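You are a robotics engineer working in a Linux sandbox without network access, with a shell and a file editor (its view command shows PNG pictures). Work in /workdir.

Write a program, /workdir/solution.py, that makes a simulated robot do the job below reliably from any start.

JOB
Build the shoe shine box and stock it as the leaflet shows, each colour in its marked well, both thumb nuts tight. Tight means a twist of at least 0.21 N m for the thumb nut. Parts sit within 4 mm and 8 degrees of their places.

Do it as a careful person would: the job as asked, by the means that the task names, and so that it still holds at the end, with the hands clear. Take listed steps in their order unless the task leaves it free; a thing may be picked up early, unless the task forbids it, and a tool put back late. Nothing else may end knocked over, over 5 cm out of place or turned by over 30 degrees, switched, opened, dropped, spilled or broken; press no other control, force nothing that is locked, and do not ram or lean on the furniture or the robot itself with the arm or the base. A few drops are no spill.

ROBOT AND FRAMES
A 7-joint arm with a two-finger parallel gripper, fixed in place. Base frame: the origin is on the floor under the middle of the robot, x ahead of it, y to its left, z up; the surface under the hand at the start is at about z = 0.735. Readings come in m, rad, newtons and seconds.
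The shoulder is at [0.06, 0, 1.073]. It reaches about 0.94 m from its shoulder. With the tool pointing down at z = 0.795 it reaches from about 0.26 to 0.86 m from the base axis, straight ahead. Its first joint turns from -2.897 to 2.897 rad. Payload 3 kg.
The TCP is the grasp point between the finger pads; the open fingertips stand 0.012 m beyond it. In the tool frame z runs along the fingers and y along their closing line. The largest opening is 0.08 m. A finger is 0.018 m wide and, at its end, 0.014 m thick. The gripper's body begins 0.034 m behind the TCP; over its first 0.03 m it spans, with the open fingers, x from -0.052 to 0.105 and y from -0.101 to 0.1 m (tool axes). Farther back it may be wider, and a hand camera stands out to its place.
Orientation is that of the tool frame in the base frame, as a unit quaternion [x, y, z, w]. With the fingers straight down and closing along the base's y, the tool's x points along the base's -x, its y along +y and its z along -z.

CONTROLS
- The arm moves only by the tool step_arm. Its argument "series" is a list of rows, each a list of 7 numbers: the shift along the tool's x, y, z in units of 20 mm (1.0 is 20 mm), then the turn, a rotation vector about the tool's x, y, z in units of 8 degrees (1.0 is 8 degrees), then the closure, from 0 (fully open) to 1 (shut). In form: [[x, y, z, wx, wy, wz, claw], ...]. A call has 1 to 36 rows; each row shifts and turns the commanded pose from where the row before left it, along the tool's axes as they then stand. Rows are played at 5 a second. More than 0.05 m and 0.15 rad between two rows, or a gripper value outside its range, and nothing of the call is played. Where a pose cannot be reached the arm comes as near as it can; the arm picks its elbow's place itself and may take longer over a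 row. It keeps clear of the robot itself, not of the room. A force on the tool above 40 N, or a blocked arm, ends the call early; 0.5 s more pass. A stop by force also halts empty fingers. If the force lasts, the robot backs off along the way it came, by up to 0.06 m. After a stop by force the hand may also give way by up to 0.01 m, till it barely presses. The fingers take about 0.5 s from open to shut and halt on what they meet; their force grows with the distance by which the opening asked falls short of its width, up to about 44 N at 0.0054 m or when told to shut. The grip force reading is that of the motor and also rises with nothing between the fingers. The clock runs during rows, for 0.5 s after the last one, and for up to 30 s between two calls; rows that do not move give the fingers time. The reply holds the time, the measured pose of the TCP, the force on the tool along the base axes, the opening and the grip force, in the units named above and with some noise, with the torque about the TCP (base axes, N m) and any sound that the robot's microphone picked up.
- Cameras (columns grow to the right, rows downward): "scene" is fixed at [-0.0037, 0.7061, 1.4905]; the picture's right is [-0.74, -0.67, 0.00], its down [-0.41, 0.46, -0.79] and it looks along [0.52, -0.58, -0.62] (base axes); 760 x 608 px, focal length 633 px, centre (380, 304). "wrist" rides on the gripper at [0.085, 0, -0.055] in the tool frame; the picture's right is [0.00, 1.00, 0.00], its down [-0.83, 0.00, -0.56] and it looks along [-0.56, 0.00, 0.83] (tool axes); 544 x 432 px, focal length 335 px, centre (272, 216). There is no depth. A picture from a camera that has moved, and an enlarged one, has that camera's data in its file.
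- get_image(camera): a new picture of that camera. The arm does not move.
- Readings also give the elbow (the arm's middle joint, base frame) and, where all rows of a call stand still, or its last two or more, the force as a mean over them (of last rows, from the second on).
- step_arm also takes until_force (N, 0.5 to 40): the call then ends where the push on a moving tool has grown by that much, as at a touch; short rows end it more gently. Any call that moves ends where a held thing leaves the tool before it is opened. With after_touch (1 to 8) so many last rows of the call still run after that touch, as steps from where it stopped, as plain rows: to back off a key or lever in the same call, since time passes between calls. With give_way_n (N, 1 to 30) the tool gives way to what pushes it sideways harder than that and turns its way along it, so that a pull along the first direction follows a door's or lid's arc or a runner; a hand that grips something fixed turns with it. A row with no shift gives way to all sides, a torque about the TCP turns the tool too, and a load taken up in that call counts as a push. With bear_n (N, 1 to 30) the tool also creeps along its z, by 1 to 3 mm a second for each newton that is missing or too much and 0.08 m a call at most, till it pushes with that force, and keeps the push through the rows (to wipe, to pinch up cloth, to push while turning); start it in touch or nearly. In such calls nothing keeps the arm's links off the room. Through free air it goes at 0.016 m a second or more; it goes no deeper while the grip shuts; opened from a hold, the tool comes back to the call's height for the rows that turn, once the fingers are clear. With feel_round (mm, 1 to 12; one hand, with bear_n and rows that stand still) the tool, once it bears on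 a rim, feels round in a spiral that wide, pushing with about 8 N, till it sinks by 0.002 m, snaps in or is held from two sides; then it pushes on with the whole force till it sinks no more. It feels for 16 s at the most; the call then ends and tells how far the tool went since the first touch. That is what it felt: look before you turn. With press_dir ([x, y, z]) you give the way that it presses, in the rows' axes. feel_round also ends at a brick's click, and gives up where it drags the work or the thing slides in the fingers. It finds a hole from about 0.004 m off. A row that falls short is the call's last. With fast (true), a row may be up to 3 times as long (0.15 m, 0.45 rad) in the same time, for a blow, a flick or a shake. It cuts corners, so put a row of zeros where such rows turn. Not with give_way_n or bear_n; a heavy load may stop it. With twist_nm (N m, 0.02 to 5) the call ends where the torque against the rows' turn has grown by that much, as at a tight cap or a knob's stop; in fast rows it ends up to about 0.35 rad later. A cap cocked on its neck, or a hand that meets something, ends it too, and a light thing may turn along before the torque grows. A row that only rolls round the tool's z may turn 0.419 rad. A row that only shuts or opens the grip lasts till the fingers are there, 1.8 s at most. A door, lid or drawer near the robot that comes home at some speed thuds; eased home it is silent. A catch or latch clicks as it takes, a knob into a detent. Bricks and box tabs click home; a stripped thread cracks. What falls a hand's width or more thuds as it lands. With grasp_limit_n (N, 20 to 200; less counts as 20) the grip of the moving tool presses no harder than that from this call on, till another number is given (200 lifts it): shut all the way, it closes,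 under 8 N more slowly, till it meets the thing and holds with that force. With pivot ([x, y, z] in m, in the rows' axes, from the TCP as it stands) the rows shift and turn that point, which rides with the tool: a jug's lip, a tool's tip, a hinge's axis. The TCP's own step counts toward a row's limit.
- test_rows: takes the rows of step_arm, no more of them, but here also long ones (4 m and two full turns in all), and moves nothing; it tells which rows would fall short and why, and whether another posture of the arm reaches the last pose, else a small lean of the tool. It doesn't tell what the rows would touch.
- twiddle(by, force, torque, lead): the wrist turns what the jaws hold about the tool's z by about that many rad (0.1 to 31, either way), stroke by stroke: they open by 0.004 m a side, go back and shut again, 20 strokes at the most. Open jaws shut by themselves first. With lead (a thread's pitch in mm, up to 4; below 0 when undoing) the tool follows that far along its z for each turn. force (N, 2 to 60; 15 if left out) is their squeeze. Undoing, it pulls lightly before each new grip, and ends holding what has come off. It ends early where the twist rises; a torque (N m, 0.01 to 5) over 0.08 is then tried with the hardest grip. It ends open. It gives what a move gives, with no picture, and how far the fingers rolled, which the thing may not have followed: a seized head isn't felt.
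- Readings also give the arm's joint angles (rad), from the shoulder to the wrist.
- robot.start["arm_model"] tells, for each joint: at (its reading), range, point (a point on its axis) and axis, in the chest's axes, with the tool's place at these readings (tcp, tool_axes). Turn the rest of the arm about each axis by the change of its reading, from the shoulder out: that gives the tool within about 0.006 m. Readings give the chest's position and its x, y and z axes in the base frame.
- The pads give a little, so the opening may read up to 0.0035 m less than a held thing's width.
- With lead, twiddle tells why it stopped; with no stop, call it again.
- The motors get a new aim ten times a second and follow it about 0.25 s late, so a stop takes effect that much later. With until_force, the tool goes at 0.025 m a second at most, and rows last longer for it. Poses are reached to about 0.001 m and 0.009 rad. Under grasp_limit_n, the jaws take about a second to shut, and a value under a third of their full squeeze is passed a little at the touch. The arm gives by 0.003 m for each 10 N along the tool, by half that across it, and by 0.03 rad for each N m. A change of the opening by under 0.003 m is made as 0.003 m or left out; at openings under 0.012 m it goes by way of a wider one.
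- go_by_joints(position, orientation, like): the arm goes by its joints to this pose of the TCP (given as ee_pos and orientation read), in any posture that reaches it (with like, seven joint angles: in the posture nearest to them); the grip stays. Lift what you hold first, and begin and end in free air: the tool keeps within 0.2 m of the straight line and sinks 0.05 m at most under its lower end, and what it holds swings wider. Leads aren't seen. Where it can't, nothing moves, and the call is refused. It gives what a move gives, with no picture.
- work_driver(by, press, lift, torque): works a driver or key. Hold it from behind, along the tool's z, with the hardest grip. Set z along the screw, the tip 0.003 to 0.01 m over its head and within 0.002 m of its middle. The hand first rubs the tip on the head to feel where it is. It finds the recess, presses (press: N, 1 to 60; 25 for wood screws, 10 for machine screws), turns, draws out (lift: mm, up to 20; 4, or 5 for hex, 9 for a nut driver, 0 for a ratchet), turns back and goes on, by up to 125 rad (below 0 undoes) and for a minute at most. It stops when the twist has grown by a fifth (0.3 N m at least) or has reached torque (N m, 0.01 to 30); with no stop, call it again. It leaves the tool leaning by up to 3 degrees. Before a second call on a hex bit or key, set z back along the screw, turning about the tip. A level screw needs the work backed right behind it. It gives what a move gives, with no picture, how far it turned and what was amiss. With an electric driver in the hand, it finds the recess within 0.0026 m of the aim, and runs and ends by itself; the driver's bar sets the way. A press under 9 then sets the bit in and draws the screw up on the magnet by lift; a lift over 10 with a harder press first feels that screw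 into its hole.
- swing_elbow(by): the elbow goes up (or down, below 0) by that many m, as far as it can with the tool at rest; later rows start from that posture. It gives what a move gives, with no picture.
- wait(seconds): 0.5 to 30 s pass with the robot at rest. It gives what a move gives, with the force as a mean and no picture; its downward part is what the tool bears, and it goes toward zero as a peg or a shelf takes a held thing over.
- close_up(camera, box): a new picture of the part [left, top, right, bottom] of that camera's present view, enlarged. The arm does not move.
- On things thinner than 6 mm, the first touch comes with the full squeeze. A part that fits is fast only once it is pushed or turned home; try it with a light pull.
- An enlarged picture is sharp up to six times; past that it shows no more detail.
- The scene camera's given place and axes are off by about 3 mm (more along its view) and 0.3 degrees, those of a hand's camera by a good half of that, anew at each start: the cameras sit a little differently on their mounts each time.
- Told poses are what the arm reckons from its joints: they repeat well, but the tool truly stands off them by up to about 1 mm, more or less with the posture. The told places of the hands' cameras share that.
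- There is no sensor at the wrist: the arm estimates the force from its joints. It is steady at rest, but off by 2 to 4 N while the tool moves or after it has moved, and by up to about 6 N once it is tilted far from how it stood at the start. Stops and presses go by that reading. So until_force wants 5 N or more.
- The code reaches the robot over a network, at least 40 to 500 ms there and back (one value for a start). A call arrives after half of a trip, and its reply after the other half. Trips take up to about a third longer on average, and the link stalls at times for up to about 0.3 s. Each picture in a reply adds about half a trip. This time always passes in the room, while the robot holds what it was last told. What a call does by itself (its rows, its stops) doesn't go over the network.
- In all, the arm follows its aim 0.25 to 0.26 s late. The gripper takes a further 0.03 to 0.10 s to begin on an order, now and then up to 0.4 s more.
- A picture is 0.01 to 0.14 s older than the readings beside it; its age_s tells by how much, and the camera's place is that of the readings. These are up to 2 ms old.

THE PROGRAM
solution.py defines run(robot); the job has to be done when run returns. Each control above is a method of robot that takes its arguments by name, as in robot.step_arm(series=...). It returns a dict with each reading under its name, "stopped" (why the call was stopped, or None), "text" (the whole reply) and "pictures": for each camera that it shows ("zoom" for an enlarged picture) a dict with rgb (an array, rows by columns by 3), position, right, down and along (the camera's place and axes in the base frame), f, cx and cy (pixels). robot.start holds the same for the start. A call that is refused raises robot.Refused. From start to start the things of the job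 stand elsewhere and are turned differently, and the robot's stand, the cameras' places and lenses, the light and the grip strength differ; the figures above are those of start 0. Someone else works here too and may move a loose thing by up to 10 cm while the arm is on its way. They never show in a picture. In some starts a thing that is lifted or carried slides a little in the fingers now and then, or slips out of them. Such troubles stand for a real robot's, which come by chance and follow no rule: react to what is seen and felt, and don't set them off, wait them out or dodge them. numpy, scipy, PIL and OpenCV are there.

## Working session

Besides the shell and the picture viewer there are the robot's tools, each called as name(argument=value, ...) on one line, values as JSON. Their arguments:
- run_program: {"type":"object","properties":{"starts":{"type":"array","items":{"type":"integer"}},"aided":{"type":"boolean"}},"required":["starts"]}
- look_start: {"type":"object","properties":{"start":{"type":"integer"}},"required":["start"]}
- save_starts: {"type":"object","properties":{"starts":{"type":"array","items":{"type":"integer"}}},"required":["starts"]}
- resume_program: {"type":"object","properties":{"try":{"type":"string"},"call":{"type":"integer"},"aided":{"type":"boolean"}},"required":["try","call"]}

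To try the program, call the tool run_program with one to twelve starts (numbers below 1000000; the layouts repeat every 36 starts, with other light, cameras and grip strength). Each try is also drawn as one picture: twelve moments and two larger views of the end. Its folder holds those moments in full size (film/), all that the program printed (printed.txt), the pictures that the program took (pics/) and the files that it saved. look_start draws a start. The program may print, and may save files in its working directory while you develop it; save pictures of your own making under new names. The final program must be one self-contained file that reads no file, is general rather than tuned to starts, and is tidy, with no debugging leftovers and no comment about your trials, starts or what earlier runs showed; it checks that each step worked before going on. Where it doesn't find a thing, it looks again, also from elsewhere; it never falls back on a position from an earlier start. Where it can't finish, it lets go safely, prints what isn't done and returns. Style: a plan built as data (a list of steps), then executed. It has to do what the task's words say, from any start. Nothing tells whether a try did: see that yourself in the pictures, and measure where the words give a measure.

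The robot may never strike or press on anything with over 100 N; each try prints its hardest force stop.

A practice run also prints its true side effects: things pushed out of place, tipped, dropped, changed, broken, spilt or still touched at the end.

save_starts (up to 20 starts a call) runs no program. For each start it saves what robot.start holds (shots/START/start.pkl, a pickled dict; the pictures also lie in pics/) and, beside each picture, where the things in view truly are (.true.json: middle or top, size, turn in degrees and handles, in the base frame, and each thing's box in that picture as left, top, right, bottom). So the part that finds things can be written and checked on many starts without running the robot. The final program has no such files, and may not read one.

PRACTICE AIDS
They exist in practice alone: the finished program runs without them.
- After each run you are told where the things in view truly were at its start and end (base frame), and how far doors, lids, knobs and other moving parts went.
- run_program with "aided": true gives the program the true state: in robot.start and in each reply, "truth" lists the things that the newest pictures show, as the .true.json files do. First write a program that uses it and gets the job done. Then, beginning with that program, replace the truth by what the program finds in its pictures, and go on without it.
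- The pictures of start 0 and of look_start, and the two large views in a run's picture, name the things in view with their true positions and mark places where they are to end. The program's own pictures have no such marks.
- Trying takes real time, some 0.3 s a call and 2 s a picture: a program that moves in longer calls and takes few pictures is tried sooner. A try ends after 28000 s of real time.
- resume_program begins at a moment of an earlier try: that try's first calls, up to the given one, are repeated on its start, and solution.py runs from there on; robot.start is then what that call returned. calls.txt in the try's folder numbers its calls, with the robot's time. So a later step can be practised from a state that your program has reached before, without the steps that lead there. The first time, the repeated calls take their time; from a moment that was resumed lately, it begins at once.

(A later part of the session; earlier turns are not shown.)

```bash
cd /workdir && cat src/f_things.py src/g_plan.py
```

```text
# ---------------------------------------------------------------------------------------------- the things

# A look is one way in which a thing may stand or lie: the piece of it that shows its paint, the attitudes to
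# start from, how freely these vary about its three axes, and how high it may rest.
Look = namedtuple("Look", "shape attitudes sway highest", defaults=[0.037])


def tipped(degrees, count):
    return np.concatenate([turn(np.outer(around(count), Z)) @ turn(angle * DEG * X) for angle in degrees])


def disc_looks(shape):
    return [Look(shape, tipped([0], 1), (0, 0, 0)), Look(shape, tipped([18], 8), (0.5, 0.5, 0))]


def stick_looks(top, shape):
    return [Look(top, tipped([0], 1), (0, 0, 0)), Look(shape, tipped([65, 80, 90], 24), (1, 1, 0))]


def panel_looks(shape):
    return [Look(shape, tipped([0], 48), (0, 0, 1)), Look(shape, tipped([-90, -25, 25, 90], 36), (3, 1, 1))]


def holds(grips, tilts, depths, flips=(0,), ease=30):
    """Tool poses in a part's frame and their costs, from points (x, z) to grip and the depths of these in the fingers."""
    grip, tilt, depth, flip = grid(range(len(grips)), tilts, depths, flips)
    x, z = np.array(grips)[grip].T
    poses = flat(x * MM, 0, flip * np.pi, z * MM) @ pose(R=tool_axes(0 * tilt, tilt * DEG)) @ pose(np.outer(-depth * MM, Z))
    return poses, np.minimum((tilt / ease) ** 2, 1.5 + np.abs(tilt) / 30) + (x / 45) ** 2 + (depth - min(depths)) / 5 + grip / 20


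@dataclass(eq=False)
class Kind:
    """A kind of part. Its seat takes it from entry above its place on; it may be let go as much as a drop too high."""
    name: str
    shape: Shape
    looks: list
    holds: tuple
    width: float
    entry: float
    drops: tuple = (0,)
    spins: int = 1

    @property
    def round(self):
        return len(self.shape.profile) > 0

    def leeway(self, millimetres, degrees):
        return [millimetres] * 3 + [degrees, degrees, 0 if self.round else degrees]


ALL_TILTS = np.array([0, *np.outer([10, 20, 30, 40, 50, 60, 75, 90, 110, 130, 150, 180], (1, -1)).ravel()])
SOME_TILTS = ALL_TILTS[:7]

TINS = Kind("tin", TIN, disc_looks(LID), holds([(0, 14), (0, 16), (0, 10.5)], ALL_TILTS, (5, 8)), 44 * MM, 7.7 * MM, (0, 3 * MM), 24)
BOTTLES = Kind("bottle", BOTTLE, stick_looks(BOTTLE, BOTTLE), holds([(0, 83)], ALL_TILTS, (3, 7)), 21 * MM, 16 * MM, (0,), 24)
DAUBERS = Kind("dauber", DAUBER, stick_looks(BRUSH, DAUBER), holds([(0, 65)], ALL_TILTS, (3, 7, 9)), 24 * MM, 16 * MM, (0,), 24)
NUTS = Kind("thumb nut", NUT, disc_looks(NUT), holds([(0, 10.5)], ALL_TILTS, (7, 9)), 29 * MM, 8 * MM, (0,), 24)
SIDES = Kind("side panel", SIDE, panel_looks(SIDE),
             holds([(x, z) for z in (36, 43) for x in (24, -24, 34, -34, 46, -46)], SOME_TILTS, (3, 6), (0, 1)), 8 * MM, 54 * MM,
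             (0, 4 * MM))
DIVIDERS = Kind("divider", DIVIDER, panel_looks(DIVIDER), holds([(x, z) for z in (40, 46) for x in (0, 21, -21)], SOME_TILTS, (3, 7)),
                8 * MM, 52 * MM, (0, 4 * MM, 8 * MM, 12 * MM), 2)
ENDS = Kind("end panel", END, panel_looks(END), holds([(x, z) for z in (110, 117) for x in (0, 18, -18, 24, -24)], SOME_TILTS, (3, 6)),
            8 * MM, 54 * MM, (0, 4 * MM), 2)
RESTS = Kind("foot rest", REST, [], holds([(x, 6) for x in (0, 20, -20)], SOME_TILTS, (6,), (0, 1)), 54 * MM, 28 * MM)


@dataclass(eq=False)
class Thing:
    """One part. Once lost it has no pose and is sought near where it was; once in its seat it has the step that put it there."""
    kind: Kind
    paint: str
    pose: np.ndarray = None
    near: np.ndarray = None
    step: object = None
    moves: int = 0

    @property
    def solid(self):
        return self.kind.shape, self.pose

    @property
    def centre(self):
        return place(self.pose, self.kind.shape.middle)

    def __str__(self):
        return f"{self.paint} {self.kind.name}"


Find = namedtuple("Find", "merit kind paint pose")


def overlap(shape, T, others):
    """The share of the shape's core that lies inside any of the others (shape, pose)."""
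    points = carry(T, shape.skin[::3] - 3.5 * MM * shape.normals[::3])
    return max([np.mean(other.distance(carry(inverse(U), points)) < 0) for other, U in others], default=0)


def finds(survey, kind, paint, known):
    """What may be a thing of this kind and paint in the survey, apart from the known things (shape, pose)."""
    spots = survey.spots(kind.shape, paint, 12 if kind.round else 16)
    for look in kind.looks:
        for T, likeness in zip(*survey.by_paint(look, paint, spots, 3)):
            if likeness > 0.2 and overlap(kind.shape, T, known) < 0.45:
                twins = [T, T @ spin(np.pi)] if kind is SIDES else [T]
                best = max((fit(kind.shape, U, survey.views, kind.leeway(4, 6 if any(look.sway[:2]) else 1), reaches=(4, 3, 2))
                            for U in twins), key=lambda f: f.quality)
                yield Find(likeness + best.quality + 0.5 * survey.share(look.shape, best.pose, paint), kind, paint, best.pose)


def identify(survey, wanted, known):
    """Gives poses to those of the wanted things that the survey shows, the most evident first."""
    taken = []
    found = [find for kind, paint in dict.fromkeys((t.kind, t.paint) for t in wanted) for find in finds(survey, kind, paint, known)]
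    for find in sorted(found, key=lambda f: -f.merit):
        thing = next((t for t in wanted if t.pose is None and (t.kind, t.paint) == (find.kind, find.paint)), None)
        if thing and find.merit > 0.9 and overlap(find.kind.shape, find.pose, known) < 0.45 and overlap(find.kind.shape, find.pose, taken) < 0.05:
            thing.pose = find.pose
            taken.append((find.kind.shape, find.pose))


# ---------------------------------------------------------------------------------------------- planning

HIGH = TABLE + 0.19
SLACK = 3.5 * MM


def hand_points(gap):
    """Points of the hand in the tool's frame, and the room that each one takes."""
    rows = [np.column_stack([carry(T, shape.skin), np.full(len(shape.skin), 0 if shape is FINGER else 2 * MM)])
            for shape, T in [*hand_pieces(pose(), gap), (CAMERA, pose())]]
    wrist = np.array([(0, 0, -150, 48), (0, -58, -135, 40), (0, 55, -122, 18)]) * MM
    return np.concatenate([*rows, wrist])


def part_points(shape):
    return np.column_stack([shape.skin[::3], np.zeros(len(shape.skin[::3]))])


def clearance(poses, spheres, solids, floor=TABLE, within=0.012):
    """For each pose, the least distance of its spheres (x, y, z, radius) from the floor and the solids (shape, pose)."""
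    least = np.zeros(len(poses))
    for first in range(0, len(poses), 200):
        some = poses[first:first + 200].astype(np.float32)
        x, y, z = (some[:, i, :3] @ spheres[:, :3].T.astype(np.float32) + some[:, i, 3:] for i in range(3))
        room = np.minimum(z - floor - spheres[:, 3], within)
        reach = (spheres[:, 3] + within).astype(np.float32)
        for shape, T in solids:
            low, high = np.percentile(carry(T, shape.corners), (0, 100), axis=0).astype(np.float32)
            at = np.nonzero((z < high[2] + reach) & (x > low[0] - reach) & (x < high[0] + reach)
                            & (y > low[1] - reach) & (y < high[1] + reach))
            points, radii = carry(inverse(T), np.column_stack([x[at], y[at], z[at]])), spheres[at[1], 3]
            for group in (radii < 5 * MM, radii >= 5 * MM):
                if group.any():
                    where = at[0][group], at[1][group]
                    room[where] = np.minimum(room[where], shape.distance(points[group], within + radii[group].max()) - radii[group])
        least[first:first + 200] = room.min(1)
    return least


def arm_clearance(chain, q, solids):
    """The least distance of the forearm and the wrist from the table and the solids."""
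    tools, joints, _ = chain.forward(q)
    centres = np.stack([place(tools, -0.225 * Z), *[joints[:, 4] + share * (joints[:, 3] - joints[:, 4]) for share in (0, 0.3, 0.6)]], 1)
    return clearance(pose(centres.reshape(-1, 3)), np.array([[0, 0, 0, 0.075]]), solids, within=0.03).reshape(-1, 4).min(1)


def way_up(tools):
    """The direction nearest to straight up in which the open fingers slide off what they straddle."""
    closing = tools[..., :3, 1]
    return unit(Z - closing * closing[..., 2:])


def rise(tools, spheres, least):
    """How far each tool has to rise for its spheres to pass over everything."""
    lowest = (tools[..., 2, :3] @ spheres[:, :3].T - spheres[:, 3]).min(-1) + tools[..., 2, 3]
    return np.maximum(HIGH - lowest, least)


def stances(chain, tools, gap, solids, lift):
    """The cost of standing at each tool pose, having come down from lift above it, and the posture up there."""
    costs, postures = np.full(len(tools), np.inf), np.zeros((len(tools), 7))
    lean = np.arcsin(tools[:, 2, 0])
    ok = np.flatnonzero((tools[:, 2, 2] < -0.3) & (np.abs(tools[:, 2, 1]) < 0.65))
    room = clearance(tools[ok], hand_points(gap), solids)
    ok, room = ok[room > 0.8 * MM], room[room > 0.8 * MM]
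    if len(ok):
        q, joints = chain.postures(tools[ok])
        ok, room, q, joints = (v[joints > 0.05] for v in (ok, room, q, joints))
    if len(ok):
        postures[ok], reached = chain.solve(shifted(tools[ok], lift * way_up(tools[ok])), q, 12)
        joints = np.minimum(joints, chain.room(postures[ok]))
        cost = (3 * np.maximum(1 - room / (6 * MM), 0) ** 2 + 0.4 * (1 - room / 0.012) + 5 * np.maximum(1 - joints / 0.45, 0) ** 2
                + 0.03 * (q[:, 6] ** 2 + q[:, 4] ** 2) + 1 + tools[ok, 2, 2] + 2 * np.minimum(lean[ok], 0) ** 2)
        costs[ok] = np.where(reached & (joints > 0.05) & (arm_clearance(chain, q, solids) > 5 * MM), cost, np.inf)
    return costs, postures


def column_clear(tool, gap, solids):
    tools = shifted(tool, np.outer(np.array([8, 18, 32, 50, 75, 110]) * MM, way_up(tool)))
    return clearance(tools, hand_points(gap), solids).min() > 0.5 * MM


def placements(chain, kind, hold, goals, solids, drops):
    """The cost of each hold (first axis) for putting the part at each goal, with the tool poses and drops for it."""
    tools = goals @ hold[:, None]
    costs, chosen = np.full(tools.shape[:2], np.inf), np.zeros(tools.shape[:2])
    for drop in drops:
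        todo = costs > 2
        cost = stances(chain, shifted(tools[todo], drop * Z), kind.width + 2 * SLACK, solids, 0.17)[0] + drop / (5 * MM)
        chosen[todo] = np.where(cost < costs[todo], drop, chosen[todo])
        costs[todo] = np.minimum(cost, costs[todo])
    return costs, shifted(tools, chosen[..., None] * Z), chosen


def best_placement(costs, tools, kind, solids):
    for index in np.argsort(costs)[:12]:
        if np.isfinite(costs[index]) and column_clear(tools[index], kind.width + 2 * SLACK, solids):
            return index
    return None


Move = namedtuple("Move", "cost tool gap hold")


def plan_pick(chain, thing, goals, goal_costs, solids, drops):
    """The best way to take the thing so that it can be put at one of the goals, or None."""
    kind = thing.kind
    hold, hold_costs = kind.holds
    tools = thing.pose @ spin(around(kind.spins)) @ hold[:, None]
    usable = (tools[..., 2, 2].min(1) < -0.3) & ((goals @ hold[:, None])[..., 2, 2].min(1) < -0.3)
    usable &= clearance(hold, hand_points(kind.width + 2 * SLACK), [(kind.shape, pose())], floor=-1) > 1.5 * MM
    best = None
    for limit in (0.8, 2, 3.5, 5, 20):
        batch = np.flatnonzero(usable & (hold_costs < limit))
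        usable[batch] = False
        picks = tools[batch].reshape(-1, 4, 4)
        options = []
        for slack, extra in ((7 * MM, 0), (SLACK, 1.5)) if len(batch) else ():
            cost = stances(chain, picks, kind.width + 2 * slack, solids, 0.19)[0] + extra
            options.append(np.where(picks[:, 2, 0] > -0.45, cost, np.inf).reshape(len(batch), -1))
        live = np.isfinite(np.min(options, (0, 2))) if options else np.zeros(0, bool)
        if live.any():
            batch, options = batch[live], np.array(options)[:, live]
            costs, ends, _ = placements(chain, kind, hold[batch], goals, solids, drops)
            costs += goal_costs
            totals = options + (costs.min(1) + hold_costs[batch])[:, None]
            for index in np.argsort(totals, axis=None)[:25]:
                narrow, row, turned = np.unravel_index(index, totals.shape)
                move = Move(totals.flat[index], tools[batch[row], turned], kind.width + 2 * (SLACK if narrow else 7 * MM), hold[batch[row]])
                if not move.cost < (best.cost if best else np.inf):
                    break
                if column_clear(move.tool, move.gap, solids) and best_placement(costs[row], ends[row], kind, solids) is not None:
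                    best = move
        if best and best.cost < limit + 1.2:
            break
    return best


def route(chain, start, goal, spheres, solids, floor):
    """Postures that lead from start to goal, raised and drawn in as far as needed to pass everything."""
    best = None
    for shoulder, elbow in ((0, 0), (0.12, 0), (0.3, 0.15), (0.5, 0.4), (0.8, 0.7)):
        offset = np.array([0, -shoulder, 0, elbow, 0, 0, 0])
        stops = np.clip([start, start + offset, goal + offset, goal] if shoulder else [start, goal], chain.low + 0.02, chain.high - 0.02)
        path = np.concatenate([np.linspace(a, b, 3 + int(np.abs(b - a).max() / 0.06)) for a, b in zip(stops, stops[1:])])
        room = np.minimum(clearance(chain.forward(path)[0], spheres, solids, floor, 0.03), arm_clearance(chain, path, solids))
        margin = room.min() - min(0.025, 0.8 * room[0], 0.8 * room[-1], room[0] - MM, room[-1] - MM)
        if best is None or margin > best[0]:
            best = margin, stops
        if margin >= 0:
            break
    if best[0] < -0.015:
        raise Trouble("there is no clear way for the arm")
    return [q for a, b in zip(best[1], best[1][1:]) for q in legs(chain, a, b)]


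def legs(chain, a, b):
    """Splits a move of the joints till each leg keeps the tool near a straight line."""
    points = chain.forward(np.linspace(a, b, 9))[0][:, :3, 3]
    off = points - np.linspace(points[0], points[-1], 9)
    if np.linalg.norm(off, axis=1).max() < 0.1 and points[:, 2].min() > points[[0, -1], 2].min() - 0.03:
        return [b]
    return legs(chain, a, (a + b) / 2) + legs(chain, (a + b) / 2, b)
```

```bash
cd /workdir && cat src/h_scene.py
```

```text
# ---------------------------------------------------------------------------------------------- keeping track

# Places to look at, as (x, y) in the base's frame, swing from the line of the arm and slant, in degrees.
RACK_SIGHTS = [(-0.37, 0, 0, 30), (-0.37, 0, 40, 12), (-0.37, 0, -55, 15)]
STOCK_SIGHTS = [(0.3, 0, -45, 30), (0.33, 0.12, 0, 25), (0.33, -0.1, 0, 5), (0.35, 0, 45, 25), (0.2, 0.1, 20, 10)]
BASE_SIGHTS = [(0, 0, 90, 30), (0, 0, 0, 5), (0, 0, 0, 45), (0, 0, -90, 30)]
SURE = 0.45


class Scene:
    """What is known of the table and of the hand's load, and the moves through free air to learn more."""

    def __init__(self, arm, things):
        self.arm, self.things = arm, things
        self.fixtures, self.marks = {}, {}
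        self.held, self.in_hand = None, None
        self.floor = TABLE + 0.27
        self.first_picture = arm.robot.start["pictures"]["wrist"]
        self.lens = self.told_lens = inverse(arm.tool) @ camera_pose(self.first_picture)

    @property
    def base(self):
        return self.fixtures[BASE]

    @property
    def load(self):
        return self.arm.tool @ self.in_hand

    def standing(self, *without):
        return [thing for thing in self.things if thing.pose is not None and thing is not self.held and thing not in without]

    def loose(self, *without):
        return [thing for thing in self.standing(*without) if thing.step is None]

    def solids(self, *without):
        return [(shape, T) for shape, T in self.fixtures.items() if shape not in without] + [t.solid for t in self.standing(*without)]

    def blockers(self, *without):
        """What may hide things from the camera, the hand's load included."""
        load = [(self.held.kind.shape, self.load)] if self.held and self.held not in without else []
        return [(shape, T) for shape, T in self.solids(*without) if shape not in (RACK, TRAY, LEAFLET)] + load

    def spheres(self):
        load = np.zeros((0, 3)) if self.held is None else carry(self.in_hand, self.held.kind.shape.skin[::3])
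        return np.concatenate([hand_points(self.arm.gap), np.column_stack([load, np.zeros(len(load))])])

    def lying_on(self, shape, T, *without):
        """The loose things that the shape would meet if it were lifted from the pose T."""
        lifted = shifted(T, np.outer(np.arange(0.01, 0.1, 0.008), Z))
        return [thing for thing in self.loose(*without) if clearance(lifted, part_points(shape), [thing.solid], 0).min() < -3 * MM]

    def resting_places(self, thing):
        """Poses on the tray in which the thing may be set aside, and their costs: upright and apart from the rest is best."""
        shape, shoulder = thing.kind.shape, self.arm.chain.shoulder
        if TRAY not in self.fixtures:
            raise Trouble(f"there is no place to set the {thing} aside")
        spots = carry(self.fixtures[TRAY], box(np.linspace(-90, 90, 7), (-125, -100, -75, -50, -25, 105, 125), (8,)) * MM)
        probes = np.array([[0, 0, 0.03, 0]])
        room = clearance(pose(spots), probes, self.solids(thing, TRAY), 0, 0.12)
        costs = 25 * (0.12 - room) + 6 * np.abs(np.linalg.norm((spots - shoulder)[:, :2], axis=1) - 0.55)
        costs += 2.0 * (np.linalg.norm(spots - thing.centre, axis=1) < 0.05)
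        goals, goal_costs = [], []
        for spot in leaders(spots[:, None], -costs, 0.07, 3):
            facing = heading(shoulder - spots[spot])
            attitudes = [(spin(facing + angle), 0) for angle in around(8)]
            if thing.kind.round:
                attitudes += [(spin(facing + swing) @ spin(np.pi / 2, Y) @ spin(roll), 4 + abs(swing))
                              for swing in (0, -0.7, 0.7) for roll in around(4)]
            for T, cost in attitudes:
                T = shifted(T, spots[spot] - place(T, shape.middle) * (1, 1, 0) - carry(T, shape.corners)[:, 2].min() * Z)
                if clearance(shifted(T, 4 * MM * Z)[None], part_points(shape), self.solids(thing), 0)[0] > 3 * MM:
                    goals.append(T)
                    goal_costs.append(costs[spot] + cost)
        if not goals:
            raise Trouble(f"there is no room to set the {thing} aside")
        return np.array(goals), np.array(goal_costs) - min(goal_costs)

    # Moving

    def rise(self):
        """Lifts the hand till it and its load pass over everything."""
        way = way_up(self.arm.aim)
        lift = rise(self.arm.aim, self.spheres(), 0) / way[2]
        if lift > 3 * MM:
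            self.check(self.arm.move(shifted(self.arm.aim, lift * way)))

    def travel(self, q):
        for stop in route(self.arm.chain, self.arm.q, q, self.spheres(), self.solids(), self.floor):
            self.check(self.arm.jump(stop))

    def lose(self, thing, near):
        thing.pose, thing.near, thing.step = None, near, None

    def check(self, stopped=None):
        """Raises if the load has gone or a move was stopped."""
        if self.held and self.arm.gap < self.held.kind.width - 5.5 * MM:
            thing, self.held = self.held, None
            self.lose(thing, place(self.load, thing.kind.shape.middle))
            raise Trouble(f"the {thing} has left the fingers")
        if stopped:
            raise Trouble(f"the arm was stopped: {stopped}")

    # Looking

    def picture(self, points=None):
        """A view from where the hand stands, enlarged on the points if there are any."""
        arm, box = self.arm, None
        if points is not None:
            size = np.array(self.first_picture["rgb"].shape[1::-1])
            pixels = np.clip(View(self.first_picture, arm.tool, arm.gap, self.lens).project(points), 0, size)
            share = np.clip((np.ptp(pixels, axis=0) / size).max(), 0.2, 1)
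            corner = np.clip((pixels.min(0) + pixels.max(0) - share * size) / 2, 0, (1 - share) * size)
            box = [int(v) for v in (*corner, *(corner + share * size))] if share < 0.85 else None
        reply = arm.robot.close_up(camera="wrist", box=box) if box else arm.robot.get_image(camera="wrist")
        picture = reply["pictures"]["zoom" if box else "wrist"]
        arm.retrim((camera_pose(picture) @ inverse(self.told_lens))[:3, :3])
        return View(picture, arm.tool, arm.gap, self.lens)

    def gaze(self, target, swing, slant, distance, points=None):
        """The view of a target from about this swing, slant (degrees) and distance, in a list; none if out of reach."""
        chain = self.arm.chain
        farther, share, more = grid((0, 0.05, 0.12), (1, 0.7, 0.4), (0, 10, -10, 20, 30))
        axes = tool_axes(heading(target - chain.shoulder) + share * swing * DEG, (slant + more) * DEG)
        tools = pose(target, axes @ turn(np.pi / 2 * Z)) @ pose(np.outer(-distance - farther, Z)) @ inverse(self.lens)
        q, room = chain.postures(tools)
        free = (room > 0.08) & (clearance(tools, self.spheres(), self.solids(), self.floor, 0.03) > 0.02)
        free &= arm_clearance(chain, q, self.solids()) > 0.025
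        if not free.any():
            return []
        self.travel(q[np.where(free, 20 * farther + 3 * (1 - share) + np.abs(more) / 15, np.inf).argmin()])
        self.arm.pause()
        return [self.picture(points)]

    def tour(self, sights, distance=0.42):
        return [view for x, y, *angles in sights for view in self.gaze(place(self.base, (x, y, 0.025)), *angles, distance)]

    def find_flat(self, shape, survey, **search):
        """The best fit of a shape that lies level, either way round."""
        poses = [T @ spin(angle) for T in survey.by_outline(shape, **search) for angle in (0, np.pi)]
        return max((fit(shape, T, survey.views, [8, 8, 0, 0, 0, 3], reaches=(8, 5, 3)) for T in poses), key=lambda f: f.quality)

    def find_base(self):
        """Sweeps the table ever more widely till the base shows, and returns the views."""
        shoulder, views = self.arm.chain.shoulder, []
        ahead = heading(self.arm.tool[:3, 3] - shoulder)
        for swings in ((0, -40, 40), (20, -20), (65, -65), (90, -90)):
            for swing in swings:
                views += self.gaze(np.append((shoulder + 0.58 * level(ahead + swing * DEG))[:2], TABLE), 0, 20, 0.58)
            found = self.find_flat(BASE, Survey(views), count=3)
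            if found.quality > SURE:
                self.fixtures[BASE] = found.pose
                return views
        raise Trouble("the base is nowhere to be seen")

    def find_leaflet(self, views):
        """The leaflet stands in the way behind the base; the hand keeps high unless it is found."""
        attitudes = turn(np.outer(heading(self.base[:3, 0]) + np.linspace(-0.6, 0.6, 9), Z))
        spots = carry(self.base, box(np.linspace(-0.3, 0.3, 11), np.linspace(0.12, 0.42, 6), (0.05,)))
        poses, _ = Survey(views).by_paint(Look(LEAFLET_FOOT, attitudes, (0, 0, 1), 0), "white", spots, 5)
        found = max((fit(LEAFLET, T, views, [8, 8, 0, 0, 0, 3], reaches=(8, 5, 3)) for T in poses), key=lambda f: f.quality)
        if found.quality > SURE:
            self.fixtures[LEAFLET], self.floor = found.pose, HIGH - 0.03

    def read_marks(self, steps, views):
        """Notes for each of the steps, all of one kind, the paint that its well is marked with."""
        paints = [thing.paint for thing in self.things if thing.kind is steps[0].kind]
        shown = np.zeros((len(steps), len(paints)))
        for view in views:
            maps = paint_maps(view)[1]
            for row, step in enumerate(steps):
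                points = carry(self.base, step.mark)
                pixels = view.project(points[view.shows(points, self.blockers(BASE))])[None]
                shown[row] += [sample(maps[paint], pixels).sum() if pixels.size else 0 for paint in paints]
        for row, column in zip(*linear_sum_assignment(shown / (shown.sum(1, keepdims=True) + 500), maximize=True)):
            self.marks[steps[row]] = paints[column]

    def explore(self, plan):
        """Finds the base, learns how the camera sits, and finds everything else."""
        self.check(self.arm.move(shifted(self.arm.aim, max(TABLE + 0.41 - self.arm.aim[2, 3], 0) * Z)))
        sweep = self.find_base()
        rack, stock = self.tour(RACK_SIGHTS), self.tour(STOCK_SIGHTS)
        self.find_leaflet(sweep + stock[-1:] + rack[:1])
        near = self.tour(BASE_SIGHTS, 0.3)
        found, mount = calibrate(self.base, sweep + rack + stock + near, [])
        self.fixtures[BASE], self.lens = found.pose, self.lens @ mount
        rack, stock = Survey(rack), Survey(stock)
        tray = self.find_flat(TRAY, stock, avoid=[self.base], count=3)
        rest = self.find_flat(REST, rack, heights=[0.018], avoid=[self.base])
        if tray.quality > SURE:
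            self.fixtures[TRAY] = tray.pose
        if rest.quality > SURE:
            self.fixtures[RACK] = next(t for t in self.things if t.kind is RESTS).pose = rest.pose
        for survey, is_round in ((rack, False), (stock, True)):
            identify(survey, [t for t in self.things if t.pose is None and t.kind.round == is_round], self.solids(RACK, TRAY))
        for kind in dict.fromkeys(step.kind for step in plan if step.mark is not None):
            self.read_marks([step for step in plan if step.kind is kind], near)

    def search(self, thing):
        """Looks for a thing round where it was last, then all over the table."""
        places = [] if thing.near is None else [np.append(thing.near[:2], TABLE + 0.02)]
        places += list(carry(self.base, box((0.33, 0, -0.36), (0.12, -0.12), (0.02,))))
        for target in sorted(places, key=lambda p: np.linalg.norm(p - places[0])):
            survey = Survey([view for angles in ((-60, 22), (0, 12), (60, 22)) for view in self.gaze(target, *angles, 0.4)])
            identify(survey, [t for t in self.things if t.pose is None], self.solids(RACK, TRAY))
            if thing.pose is not None:
                return
        raise Trouble(f"the {thing} is nowhere to be seen")

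    # Measuring

    def refit(self, thing, views, millimetres=3, degrees=5, starts=(np.eye(3),), reaches=(4, 2.5, 1.5, 1.5)):
        shape, centre = thing.kind.shape, pose(thing.kind.shape.middle)
        return max((fit(shape, thing.pose @ centre @ pose(R=R) @ inverse(centre), views, thing.kind.leeway(millimetres, degrees),
                        self.blockers(thing), reaches) for R in starts), key=lambda f: f.quality)

    def surroundings(self, thing, margin):
        shape = thing.kind.shape
        return carry(thing.pose, box(*np.transpose([shape.low - margin, shape.high + margin])))

    def inspect(self, thing):
        """Measures a thing from two sides, and searches for it if it has gone."""
        for _ in range(2):
            if thing.pose is None:
                self.search(thing)
            views = [view for swing in (-50, 50)
                     for view in self.gaze(thing.centre, swing, 25, 0.3 if thing.kind.round else 0.36, self.surroundings(thing, 0.04))]
            starts = [np.eye(3), *turn(15 * DEG * level(around(6)))] if thing.kind in (TINS, NUTS) else [np.eye(3)]
            found = self.refit(thing, views, starts=starts)
            if found.quality > 0.35:
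                thing.pose = found.pose
                if angle_between(thing.pose[:3, 2], Z) < 3 * DEG:
                    thing.pose = self.refit(thing, views, 1, 0, [thing.pose[:3, :3].T @ tip_onto(thing.pose[:3, 2], Z) @ thing.pose[:3, :3]]).pose
                return views
            self.lose(thing, thing.centre)
        raise Trouble(f"the {thing} can't be made out")

    def set_base(self, T):
        """What is in the base goes along with it."""
        change = T @ inverse(self.base)
        self.fixtures[BASE] = T
        for thing in self.things:
            if thing.step:
                thing.pose = change @ thing.pose

    def refit_base(self, views):
        """Measures the base anew, and finds it again if it has been moved."""
        found = fit(BASE, self.base, views, [2, 2, 2, 0.1, 0.1, 0.5], self.blockers(BASE), (3, 2, 1.2))
        if found.count > 60 and found.quality < SURE:
            self.rise()
            views = self.tour(BASE_SIGHTS)
            poses = [T @ spin(np.pi * (T[:3, 0] @ self.base[:3, 0] < 0)) for T in Survey(views).by_outline(BASE, count=8)]
            for T in poses:
                self.set_base(T)
                again = fit(BASE, T, views, [8, 8, 0, 0, 0, 3], self.blockers(BASE), (8, 5, 3))
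                found = max(found, again, key=lambda f: f.quality)
            self.set_base(found.pose)
            raise Trouble("the base was not where it had been")
        self.set_base(found.pose)
        return found

    def refit_load(self, views):
        """Measures how the held thing sits in the fingers, taking it to have slid or swung only if that fits clearly better."""
        kind, T = self.held.kind, self.load
        steady = fit(kind.shape, T, views, [2, 0.7, 0.05, 0.3, 0.2, 0] if kind.round else [0.05, 0.7, 0.05, 0, 0.03, 0.1], reaches=(3, 2, 1.5, 1))
        swung = fit(kind.shape, T, views, [3, 0.7, 4, 0.3, 5, 0] if kind.round else [3, 0.7, 4, 0, 5, 0.1], reaches=(5, 2.5, 1.5, 1))
        found = swung if swung.quality > steady.quality + 0.05 else steady
        self.in_hand = inverse(self.arm.tool) @ found.pose
        return found
```

```bash
cd /workdir && cat src/i_work.py src/y_job.py src/z_run.py
```

```text
# ---------------------------------------------------------------------------------------------- handling

ATTEMPTS = 8
PITCH = 1.25 * MM
THREAD = 7.7 * MM
TWIST = 0.5


class Worker:
    """Takes things, puts them in their seats and checks that they are there."""

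    def __init__(self, scene):
        self.scene, self.arm = scene, scene.arm
        self.done = set()

    # Taking

    def approach(self, tool, spheres):
        """Goes to where the hand can come straight down to the tool pose."""
        way = way_up(tool)
        q, room = self.arm.chain.postures(tool[None])
        q, reached = self.arm.chain.solve(shifted(tool, rise(tool, spheres, 0.06) / way[2] * way)[None], q)
        if room[0] < 0 or not reached[0]:
            raise Trouble("the place is out of reach")
        self.scene.travel(q[0])
        self.arm.pause()

    def take(self, thing, move, views):
        """Grips the thing, checking on the way down that it is still there, and lifts it."""
        scene, arm, kind = self.scene, self.arm, thing.kind
        thing.pose = move.tool @ inverse(move.hold)
        arm.grip(move.gap)
        self.approach(move.tool, hand_points(move.gap))
        for height in (0.035, 0):
            views = [*views, scene.picture(scene.surroundings(thing, 0.012))]
            found = scene.refit(thing, views[-1:], 2, 1.5)
            if found.quality < 0.3:
                raise Trouble(f"the {thing} is not where it was")
            thing.pose = scene.refit(thing, views, 1.5, 0.3 if kind.round else 1).pose
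            tool = pose((thing.pose @ move.hold)[:3, 3], (move.tool if kind.round else thing.pose @ move.hold)[:3, :3])
            if height:
                scene.check(arm.move(shifted(tool, height * way_up(tool)), rest=2))
            else:
                scene.check(arm.move(tool, stride=0.004, rest=1, until_force=9))
        arm.grip(0, rows=3)
        if not -5 * MM < arm.gap - kind.width < 2 * MM:
            raise Trouble(f"the fingers closed to {arm.gap / MM:.0f} mm on the {thing}")
        scene.held, scene.in_hand = thing, inverse(move.hold)
        scene.check(arm.move(shifted(arm.aim, 0.03 * Z), stride=0.005, until_force=20))
        scene.rise()

    def try_taking(self, thing, goals_of, drops):
        """Takes the thing if there is a way to put it at one of its goals then."""
        views = self.scene.inspect(thing)
        if self.scene.lying_on(*thing.solid, thing):
            return False
        move = plan_pick(self.arm.chain, thing, *goals_of(thing), self.scene.solids(thing), drops)
        if move:
            self.take(thing, move, views)
        return move is not None

    def set_aside(self, things):
        """Moves the first of the things that can be taken to a free place."""
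        for thing in things:
            if self.try_taking(thing, self.scene.resting_places, (0,)):
                return self.set_down()
        raise Trouble(f"there is no way to take the {things[0]}")

    def fetch(self, thing, step):
        """Takes the thing for its seat. What lies on the base goes first; so do its neighbours, or itself, if it can't be had."""
        scene = self.scene
        for _ in range(8):
            litter = [t for t in scene.loose(thing) if (np.abs(place(inverse(scene.base), t.centre)) < (0.16, 0.09, 1)).all()]
            if litter:
                self.set_aside(litter)
            elif self.try_taking(thing, lambda _: (step.seats(scene), 0), step.kind.drops):
                return
            else:
                self.set_aside(sorted(scene.loose(), key=lambda t: np.linalg.norm(t.centre - thing.centre) + 0.12 * t.moves)[:4])
        raise Trouble(f"there is no way to take the {thing}")

    # Putting

    def hover(self, goals, costs, drops):
        """Brings the held thing over the goal that suits its hold best; returns which that is and the drop for it, or None."""
        scene, arm, kind = self.scene, self.arm, self.scene.held.kind
        arm.pause()
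        scene.refit_load([scene.picture()])
        hold = inverse(scene.in_hand)
        more, tools, drops = placements(arm.chain, kind, hold[None], goals, scene.solids(), drops)
        best = best_placement(costs + more[0], tools[0], kind, scene.solids())
        if best is None:
            return None
        self.approach(goals[best] @ hold, scene.spheres())
        return best, drops[0, best]

    def set_down(self):
        scene, arm, thing = self.scene, self.arm, self.scene.held
        goals, costs = scene.resting_places(thing)
        choice = self.hover(goals, costs, (0,))
        if choice is None:
            raise Trouble(f"the {thing} can't be set down as it is held")
        scene.refit_load([scene.picture()])
        tool = goals[choice[0]] @ inverse(scene.in_hand)
        scene.check(arm.move(shifted(tool, 0.012 * Z), rest=2))
        arm.move(shifted(tool, -2 * MM * Z), stride=MM, rest=1, until_force=6)
        scene.check()
        thing.moves += 1
        self.release()

    def release(self):
        scene, arm = self.scene, self.arm
        thing, scene.held = scene.held, None
        thing.pose = scene.load
        arm.grip(thing.kind.width + 2 * SLACK, rows=2)
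        scene.check(arm.move(shifted(arm.aim, 0.025 * way_up(arm.aim)), stride=0.006))
        scene.rise()

    def settle(self, goal, ends):
        """Brings the ends (points of the tool's frame) to where the goal has them, sideways to a fraction of a millimetre.

        The joints stick and then slip, so the tool is jogged off and back till it comes to rest well enough.
        """
        arm, offsets = self.arm, []
        self.scene.check(arm.move(goal, stride=0.004, rest=1))
        for tries in range(12):
            misses = (carry(arm.tool, ends) - carry(goal, ends)) @ goal[:3, 1]
            if np.abs(misses).max() < (0.2 + 0.025 * tries) * MM:
                break
            offsets.append(step_between(arm.aim, arm.tool))
            aim = nudged(goal, -np.sum(offsets, 0) / (len(offsets) + 1))
            miss = step_between(goal, arm.tool)
            jog = np.array([0, 1.5 * MM, 0, 0, 0, 0.012]) * np.sign(miss) * (np.abs(miss) > (1, 0.1 * MM, 1, 1, 1, 0.0012))
            self.scene.check(arm.follow([nudged(aim, jog)] * 3 + [aim] * 2))

    def measure(self):
        """Measures the base and the held thing in one picture; returns whether enough of the base showed."""
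        views = [self.scene.picture()]
        self.scene.refit_load(views)
        return self.scene.refit_base(views).count > 60

    def height(self, seat):
        """How high the held thing's foot is over the seat."""
        return self.scene.load[2, 3] - seat[2, 3]

    def put(self, step):
        """Brings the held thing over its seat, aligns it by eye and lowers it in."""
        scene, arm, kind = self.scene, self.arm, step.kind
        choice = self.hover(step.seats(scene), 0, kind.drops)
        if choice is None:
            self.set_down()
            raise Trouble("it could not be put in as it was held")
        which, drop = choice

        def over(height):
            return shifted(step.seats(scene)[which], height * Z) @ inverse(scene.in_hand)

        if not self.measure():
            above = arm.aim
            scene.check(arm.move(shifted(above, 0.13 * scene.base[:3, 1] * -1), rest=2))
            self.measure()
            scene.check(arm.move(above))
        scene.check(arm.move(over(kind.entry + 0.012), rest=3))
        self.measure()
        if kind.round:
            scene.check(arm.move(over(kind.entry + 3 * MM), stride=0.004, rest=1))
        else:
            self.settle(over(kind.entry + 3 * MM), carry(scene.in_hand, np.outer((-1, 1), kind.shape.high[0] * X)))
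        self.lower(step.seat(scene), drop)

    def stir(self, depth):
        """Sinks slowly by depth while going round in small circles, so that an edge that has caught slips into its seat."""
        rows = np.arange(1, 21)
        radius = 1.4 * MM * np.minimum(1, (20 - rows) / 3)
        offsets = radius[:, None] * level(rows * np.pi / 3) - np.outer(rows / 20 * depth, Z)
        self.arm.follow(shifted(self.arm.aim, offsets), until_force=25)
        self.scene.check()

    def lower(self, seat, drop):
        """Lowers the held thing from over its seat till it is home, or within the drop of that."""
        arm, kind = self.arm, self.scene.held.kind

        def down_to(height, stride, force):
            stopped = arm.move(shifted(arm.aim, (height - self.height(seat)) * Z), stride=stride, rest=1, until_force=force)
            self.scene.check()
            return stopped

        if kind.round:
            down_to(kind.entry - 5 * MM, MM, 7)
        for _ in range(3):
            if self.height(seat) > kind.entry - 3.5 * MM:
                self.stir(np.clip(self.height(seat) - kind.entry, 0, 3 * MM) + 4 * MM)
            stopped = down_to(drop + 5 * MM, 3 * MM, 10) if self.height(seat) > drop + 7 * MM else None
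            stopped = stopped or down_to(drop - 0.5 * MM, 1.5 * MM, 8)
            if self.height(seat) < min(drop + 4 * MM, kind.entry - 2.5 * MM):
                return
            self.stir(2 * MM)
        raise Trouble(f"the {self.scene.held} stops {self.height(seat) / MM:.0f} mm over its seat")

    def sits(self, thing, step, views):
        """Whether the views show the thing in its seat."""
        found, seat = self.scene.refit(thing, views, 2, 2), step.seat(self.scene)
        off = np.linalg.norm(place(found.pose, thing.kind.shape.middle) - place(seat, thing.kind.shape.middle))
        if found.quality > 0.35 and off < 3.2 * MM and angle_between(found.pose[:3, 2], Z) < 6 * DEG:
            thing.pose, thing.step = pose(seat[:3, 3], tip_onto(found.pose[:3, 2], Z) @ found.pose[:3, :3]), step
        return thing.step is step

    # The actions of the plan

    def look_round(self, step):
        self.scene.explore(PLAN)

    def fit_in(self, step):
        scene = self.scene
        things = [t for t in scene.things if (t.kind, t.paint, t.step) == (step.kind, scene.marks.get(step, t.paint), None)]
        if scene.held and scene.held not in things:
            self.set_down()
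        if scene.held is None:
            seat = step.seat(scene)[:3, 3]
            self.fetch(min(things, key=lambda t: np.inf if t.pose is None else np.linalg.norm(t.centre - seat)), step)
        thing = scene.held
        self.put(step)
        self.release()
        self.arm.pause()
        views = [scene.picture()]
        scene.refit_base(views)
        if not (self.sits(thing, step, views) or self.sits(thing, step, scene.inspect(thing))):
            raise Trouble(f"the {thing} does not sit right")

    def tighten(self, step):
        """Runs the nut down, centring the hand on it every two turns, till it twice takes the twist and is seen on the foot rest."""
        scene, arm = self.scene, self.arm
        nut = min((t for t in scene.things if t.kind is NUTS and t.step), key=lambda t: np.linalg.norm(t.centre - step.seat(scene)[:3, 3]))
        tools = nut.pose @ pose(0.019 * Z, tool_axes(around(12)))
        arm.grip(NUTS.width + 4 * SLACK)
        self.approach(tools[stances(arm.chain, tools, arm.gap, scene.solids(nut), 0.06)[0].argmin()], hand_points(arm.gap))
        axes, firm = tip_onto(arm.aim[:3, 2], -Z) @ arm.aim[:3, :3], 0
        for _ in range(10):
            scene.check(arm.move(pose(place(nut.pose, 0.028 * Z), axes), rest=2))
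            views = [scene.picture()]
            scene.refit_base(views)
            found = fit(NUT, nut.pose, views, [0.5, 0.5, 3, 0, 0, 0], reaches=(4, 2.5, 1.5, 1))
            if found.quality < 0.35:
                scene.lose(nut, nut.centre)
                raise Trouble("the nut is not on its stud")
            nut.pose = found.pose
            down = nut.pose[2, 3] - step.seat(scene)[2, 3] < 2 * MM
            if firm >= 2 and down:
                return scene.rise()
            scene.check(arm.move(pose(place(nut.pose, 0.019 * Z), axes), stride=0.003, rest=1, until_force=9))
            stopped = arm.call("twiddle", by=-3.0 if firm >= 2 else 12.5, force=15, torque=TWIST, lead=PITCH / MM * (-1 if firm >= 2 else 1))
            arm.aim = arm.tool
            firm = firm + 1 if stopped and "torque asked" in stopped else 0
            nut.pose = shifted(nut.pose, -arm.reply["fingers rolled"] / (2 * np.pi) * PITCH * Z)
        raise Trouble("the nut does not come tight")

    # Carrying out

    def back_off(self):
        """Frees the hand after trouble; a thing that it holds stays in it."""
        if self.scene.held is None:
            self.arm.grip(min(self.arm.gap + 0.014, OPEN), rows=2)
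        self.scene.rise()
        if self.scene.held is None:
            self.arm.grip(0.06)

    def attempt(self, step):
        for tries in range(ATTEMPTS):
            try:
                if tries:
                    self.back_off()
                step.action(self, step)
                self.done.add(step)
                return True
            except Trouble as trouble:
                print(f"{step.name}: {trouble}")
        return False

    def carry_out(self, plan):
        for step in plan:
            if step not in self.done and not self.attempt(step):
                break
        left = [step.name for step in plan if step not in self.done]
        print("Not done: " + "; ".join(left) if left else "The box is built and stocked, and both nuts are tight.")


# ---------------------------------------------------------------------------------------------- the job

@dataclass(eq=False)
class Step:
    """An action, the kind of part for it, its seat as a function of the scene, and the spot that shows which paint goes there."""
    name: str
    action: object
    kind: Kind = None
    seat: object = None
    mark: np.ndarray = None

    def seats(self, scene):
        return self.seat(scene) @ spin(around(self.kind.spins))


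def at(x, y, z, degrees=0):
    return lambda scene: scene.base @ flat(x * MM, y * MM, degrees * DEG, z * MM)


def between_cleats(scene):
    a, b = (thing.pose[:3, 3] for thing in scene.things if thing.kind is SIDES)
    return flat(*(a + b)[:2] / 2, heading(a - b), scene.base[2, 3] + 14 * MM)


def dot(x, y, z, radius):
    return ring(radius, z, x, y, 8) * MM


STOCK = {TINS: ["black", "brown", "cream"], BOTTLES: ["blue", "white"], DAUBERS: ["black", "brown", "cream"], SIDES: ["red"] * 2,
         DIVIDERS: ["yellow"], ENDS: ["green"] * 2, RESTS: ["wooden"], NUTS: ["yellow"] * 2}

PLAN = [
    Step("finding the base and the parts", Worker.look_round),
    *[Step("a tin into its well", Worker.fit_in, TINS, at(x, y, 28), dot(x, y, 28, 7)) for x, y in TIN_WELLS],
    *[Step("a bottle into its well", Worker.fit_in, BOTTLES, at(x, y, 14), dot(x + 26, y, 30.3, 1.5)) for x, y in BOTTLE_WELLS],
    *[Step("a dauber into its well", Worker.fit_in, DAUBERS, at(x, y, 14), dot(x + 16, y, 30.3, 1.5)) for x, y in DAUBER_WELLS],
    Step("the far side panel, cleats inward", Worker.fit_in, SIDES, at(0, 75.1, 14, 180)),
    Step("the near side panel, cleats inward", Worker.fit_in, SIDES, at(0, -75.1, 14)),
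    Step("the divider between the cleats", Worker.fit_in, DIVIDERS, between_cleats),
    *[Step("an end panel into its slots", Worker.fit_in, ENDS, at(x, 0, 14, 90)) for x in (145.15, -145.15)],
    Step("the foot rest onto the studs", Worker.fit_in, RESTS, at(0, 0, 139)),
    *[step for x, y in STUDS for step in (Step("a thumb nut onto its stud", Worker.fit_in, NUTS, at(x, y, 151 + THREAD / MM)),
                                          Step("a thumb nut tight", Worker.tighten, NUTS, at(x, y, 151)))],
]


def run(robot):
    things = [Thing(kind, paint) for kind, paints in STOCK.items() for paint in paints]
    Worker(Scene(Arm(robot), things)).carry_out(PLAN)
```

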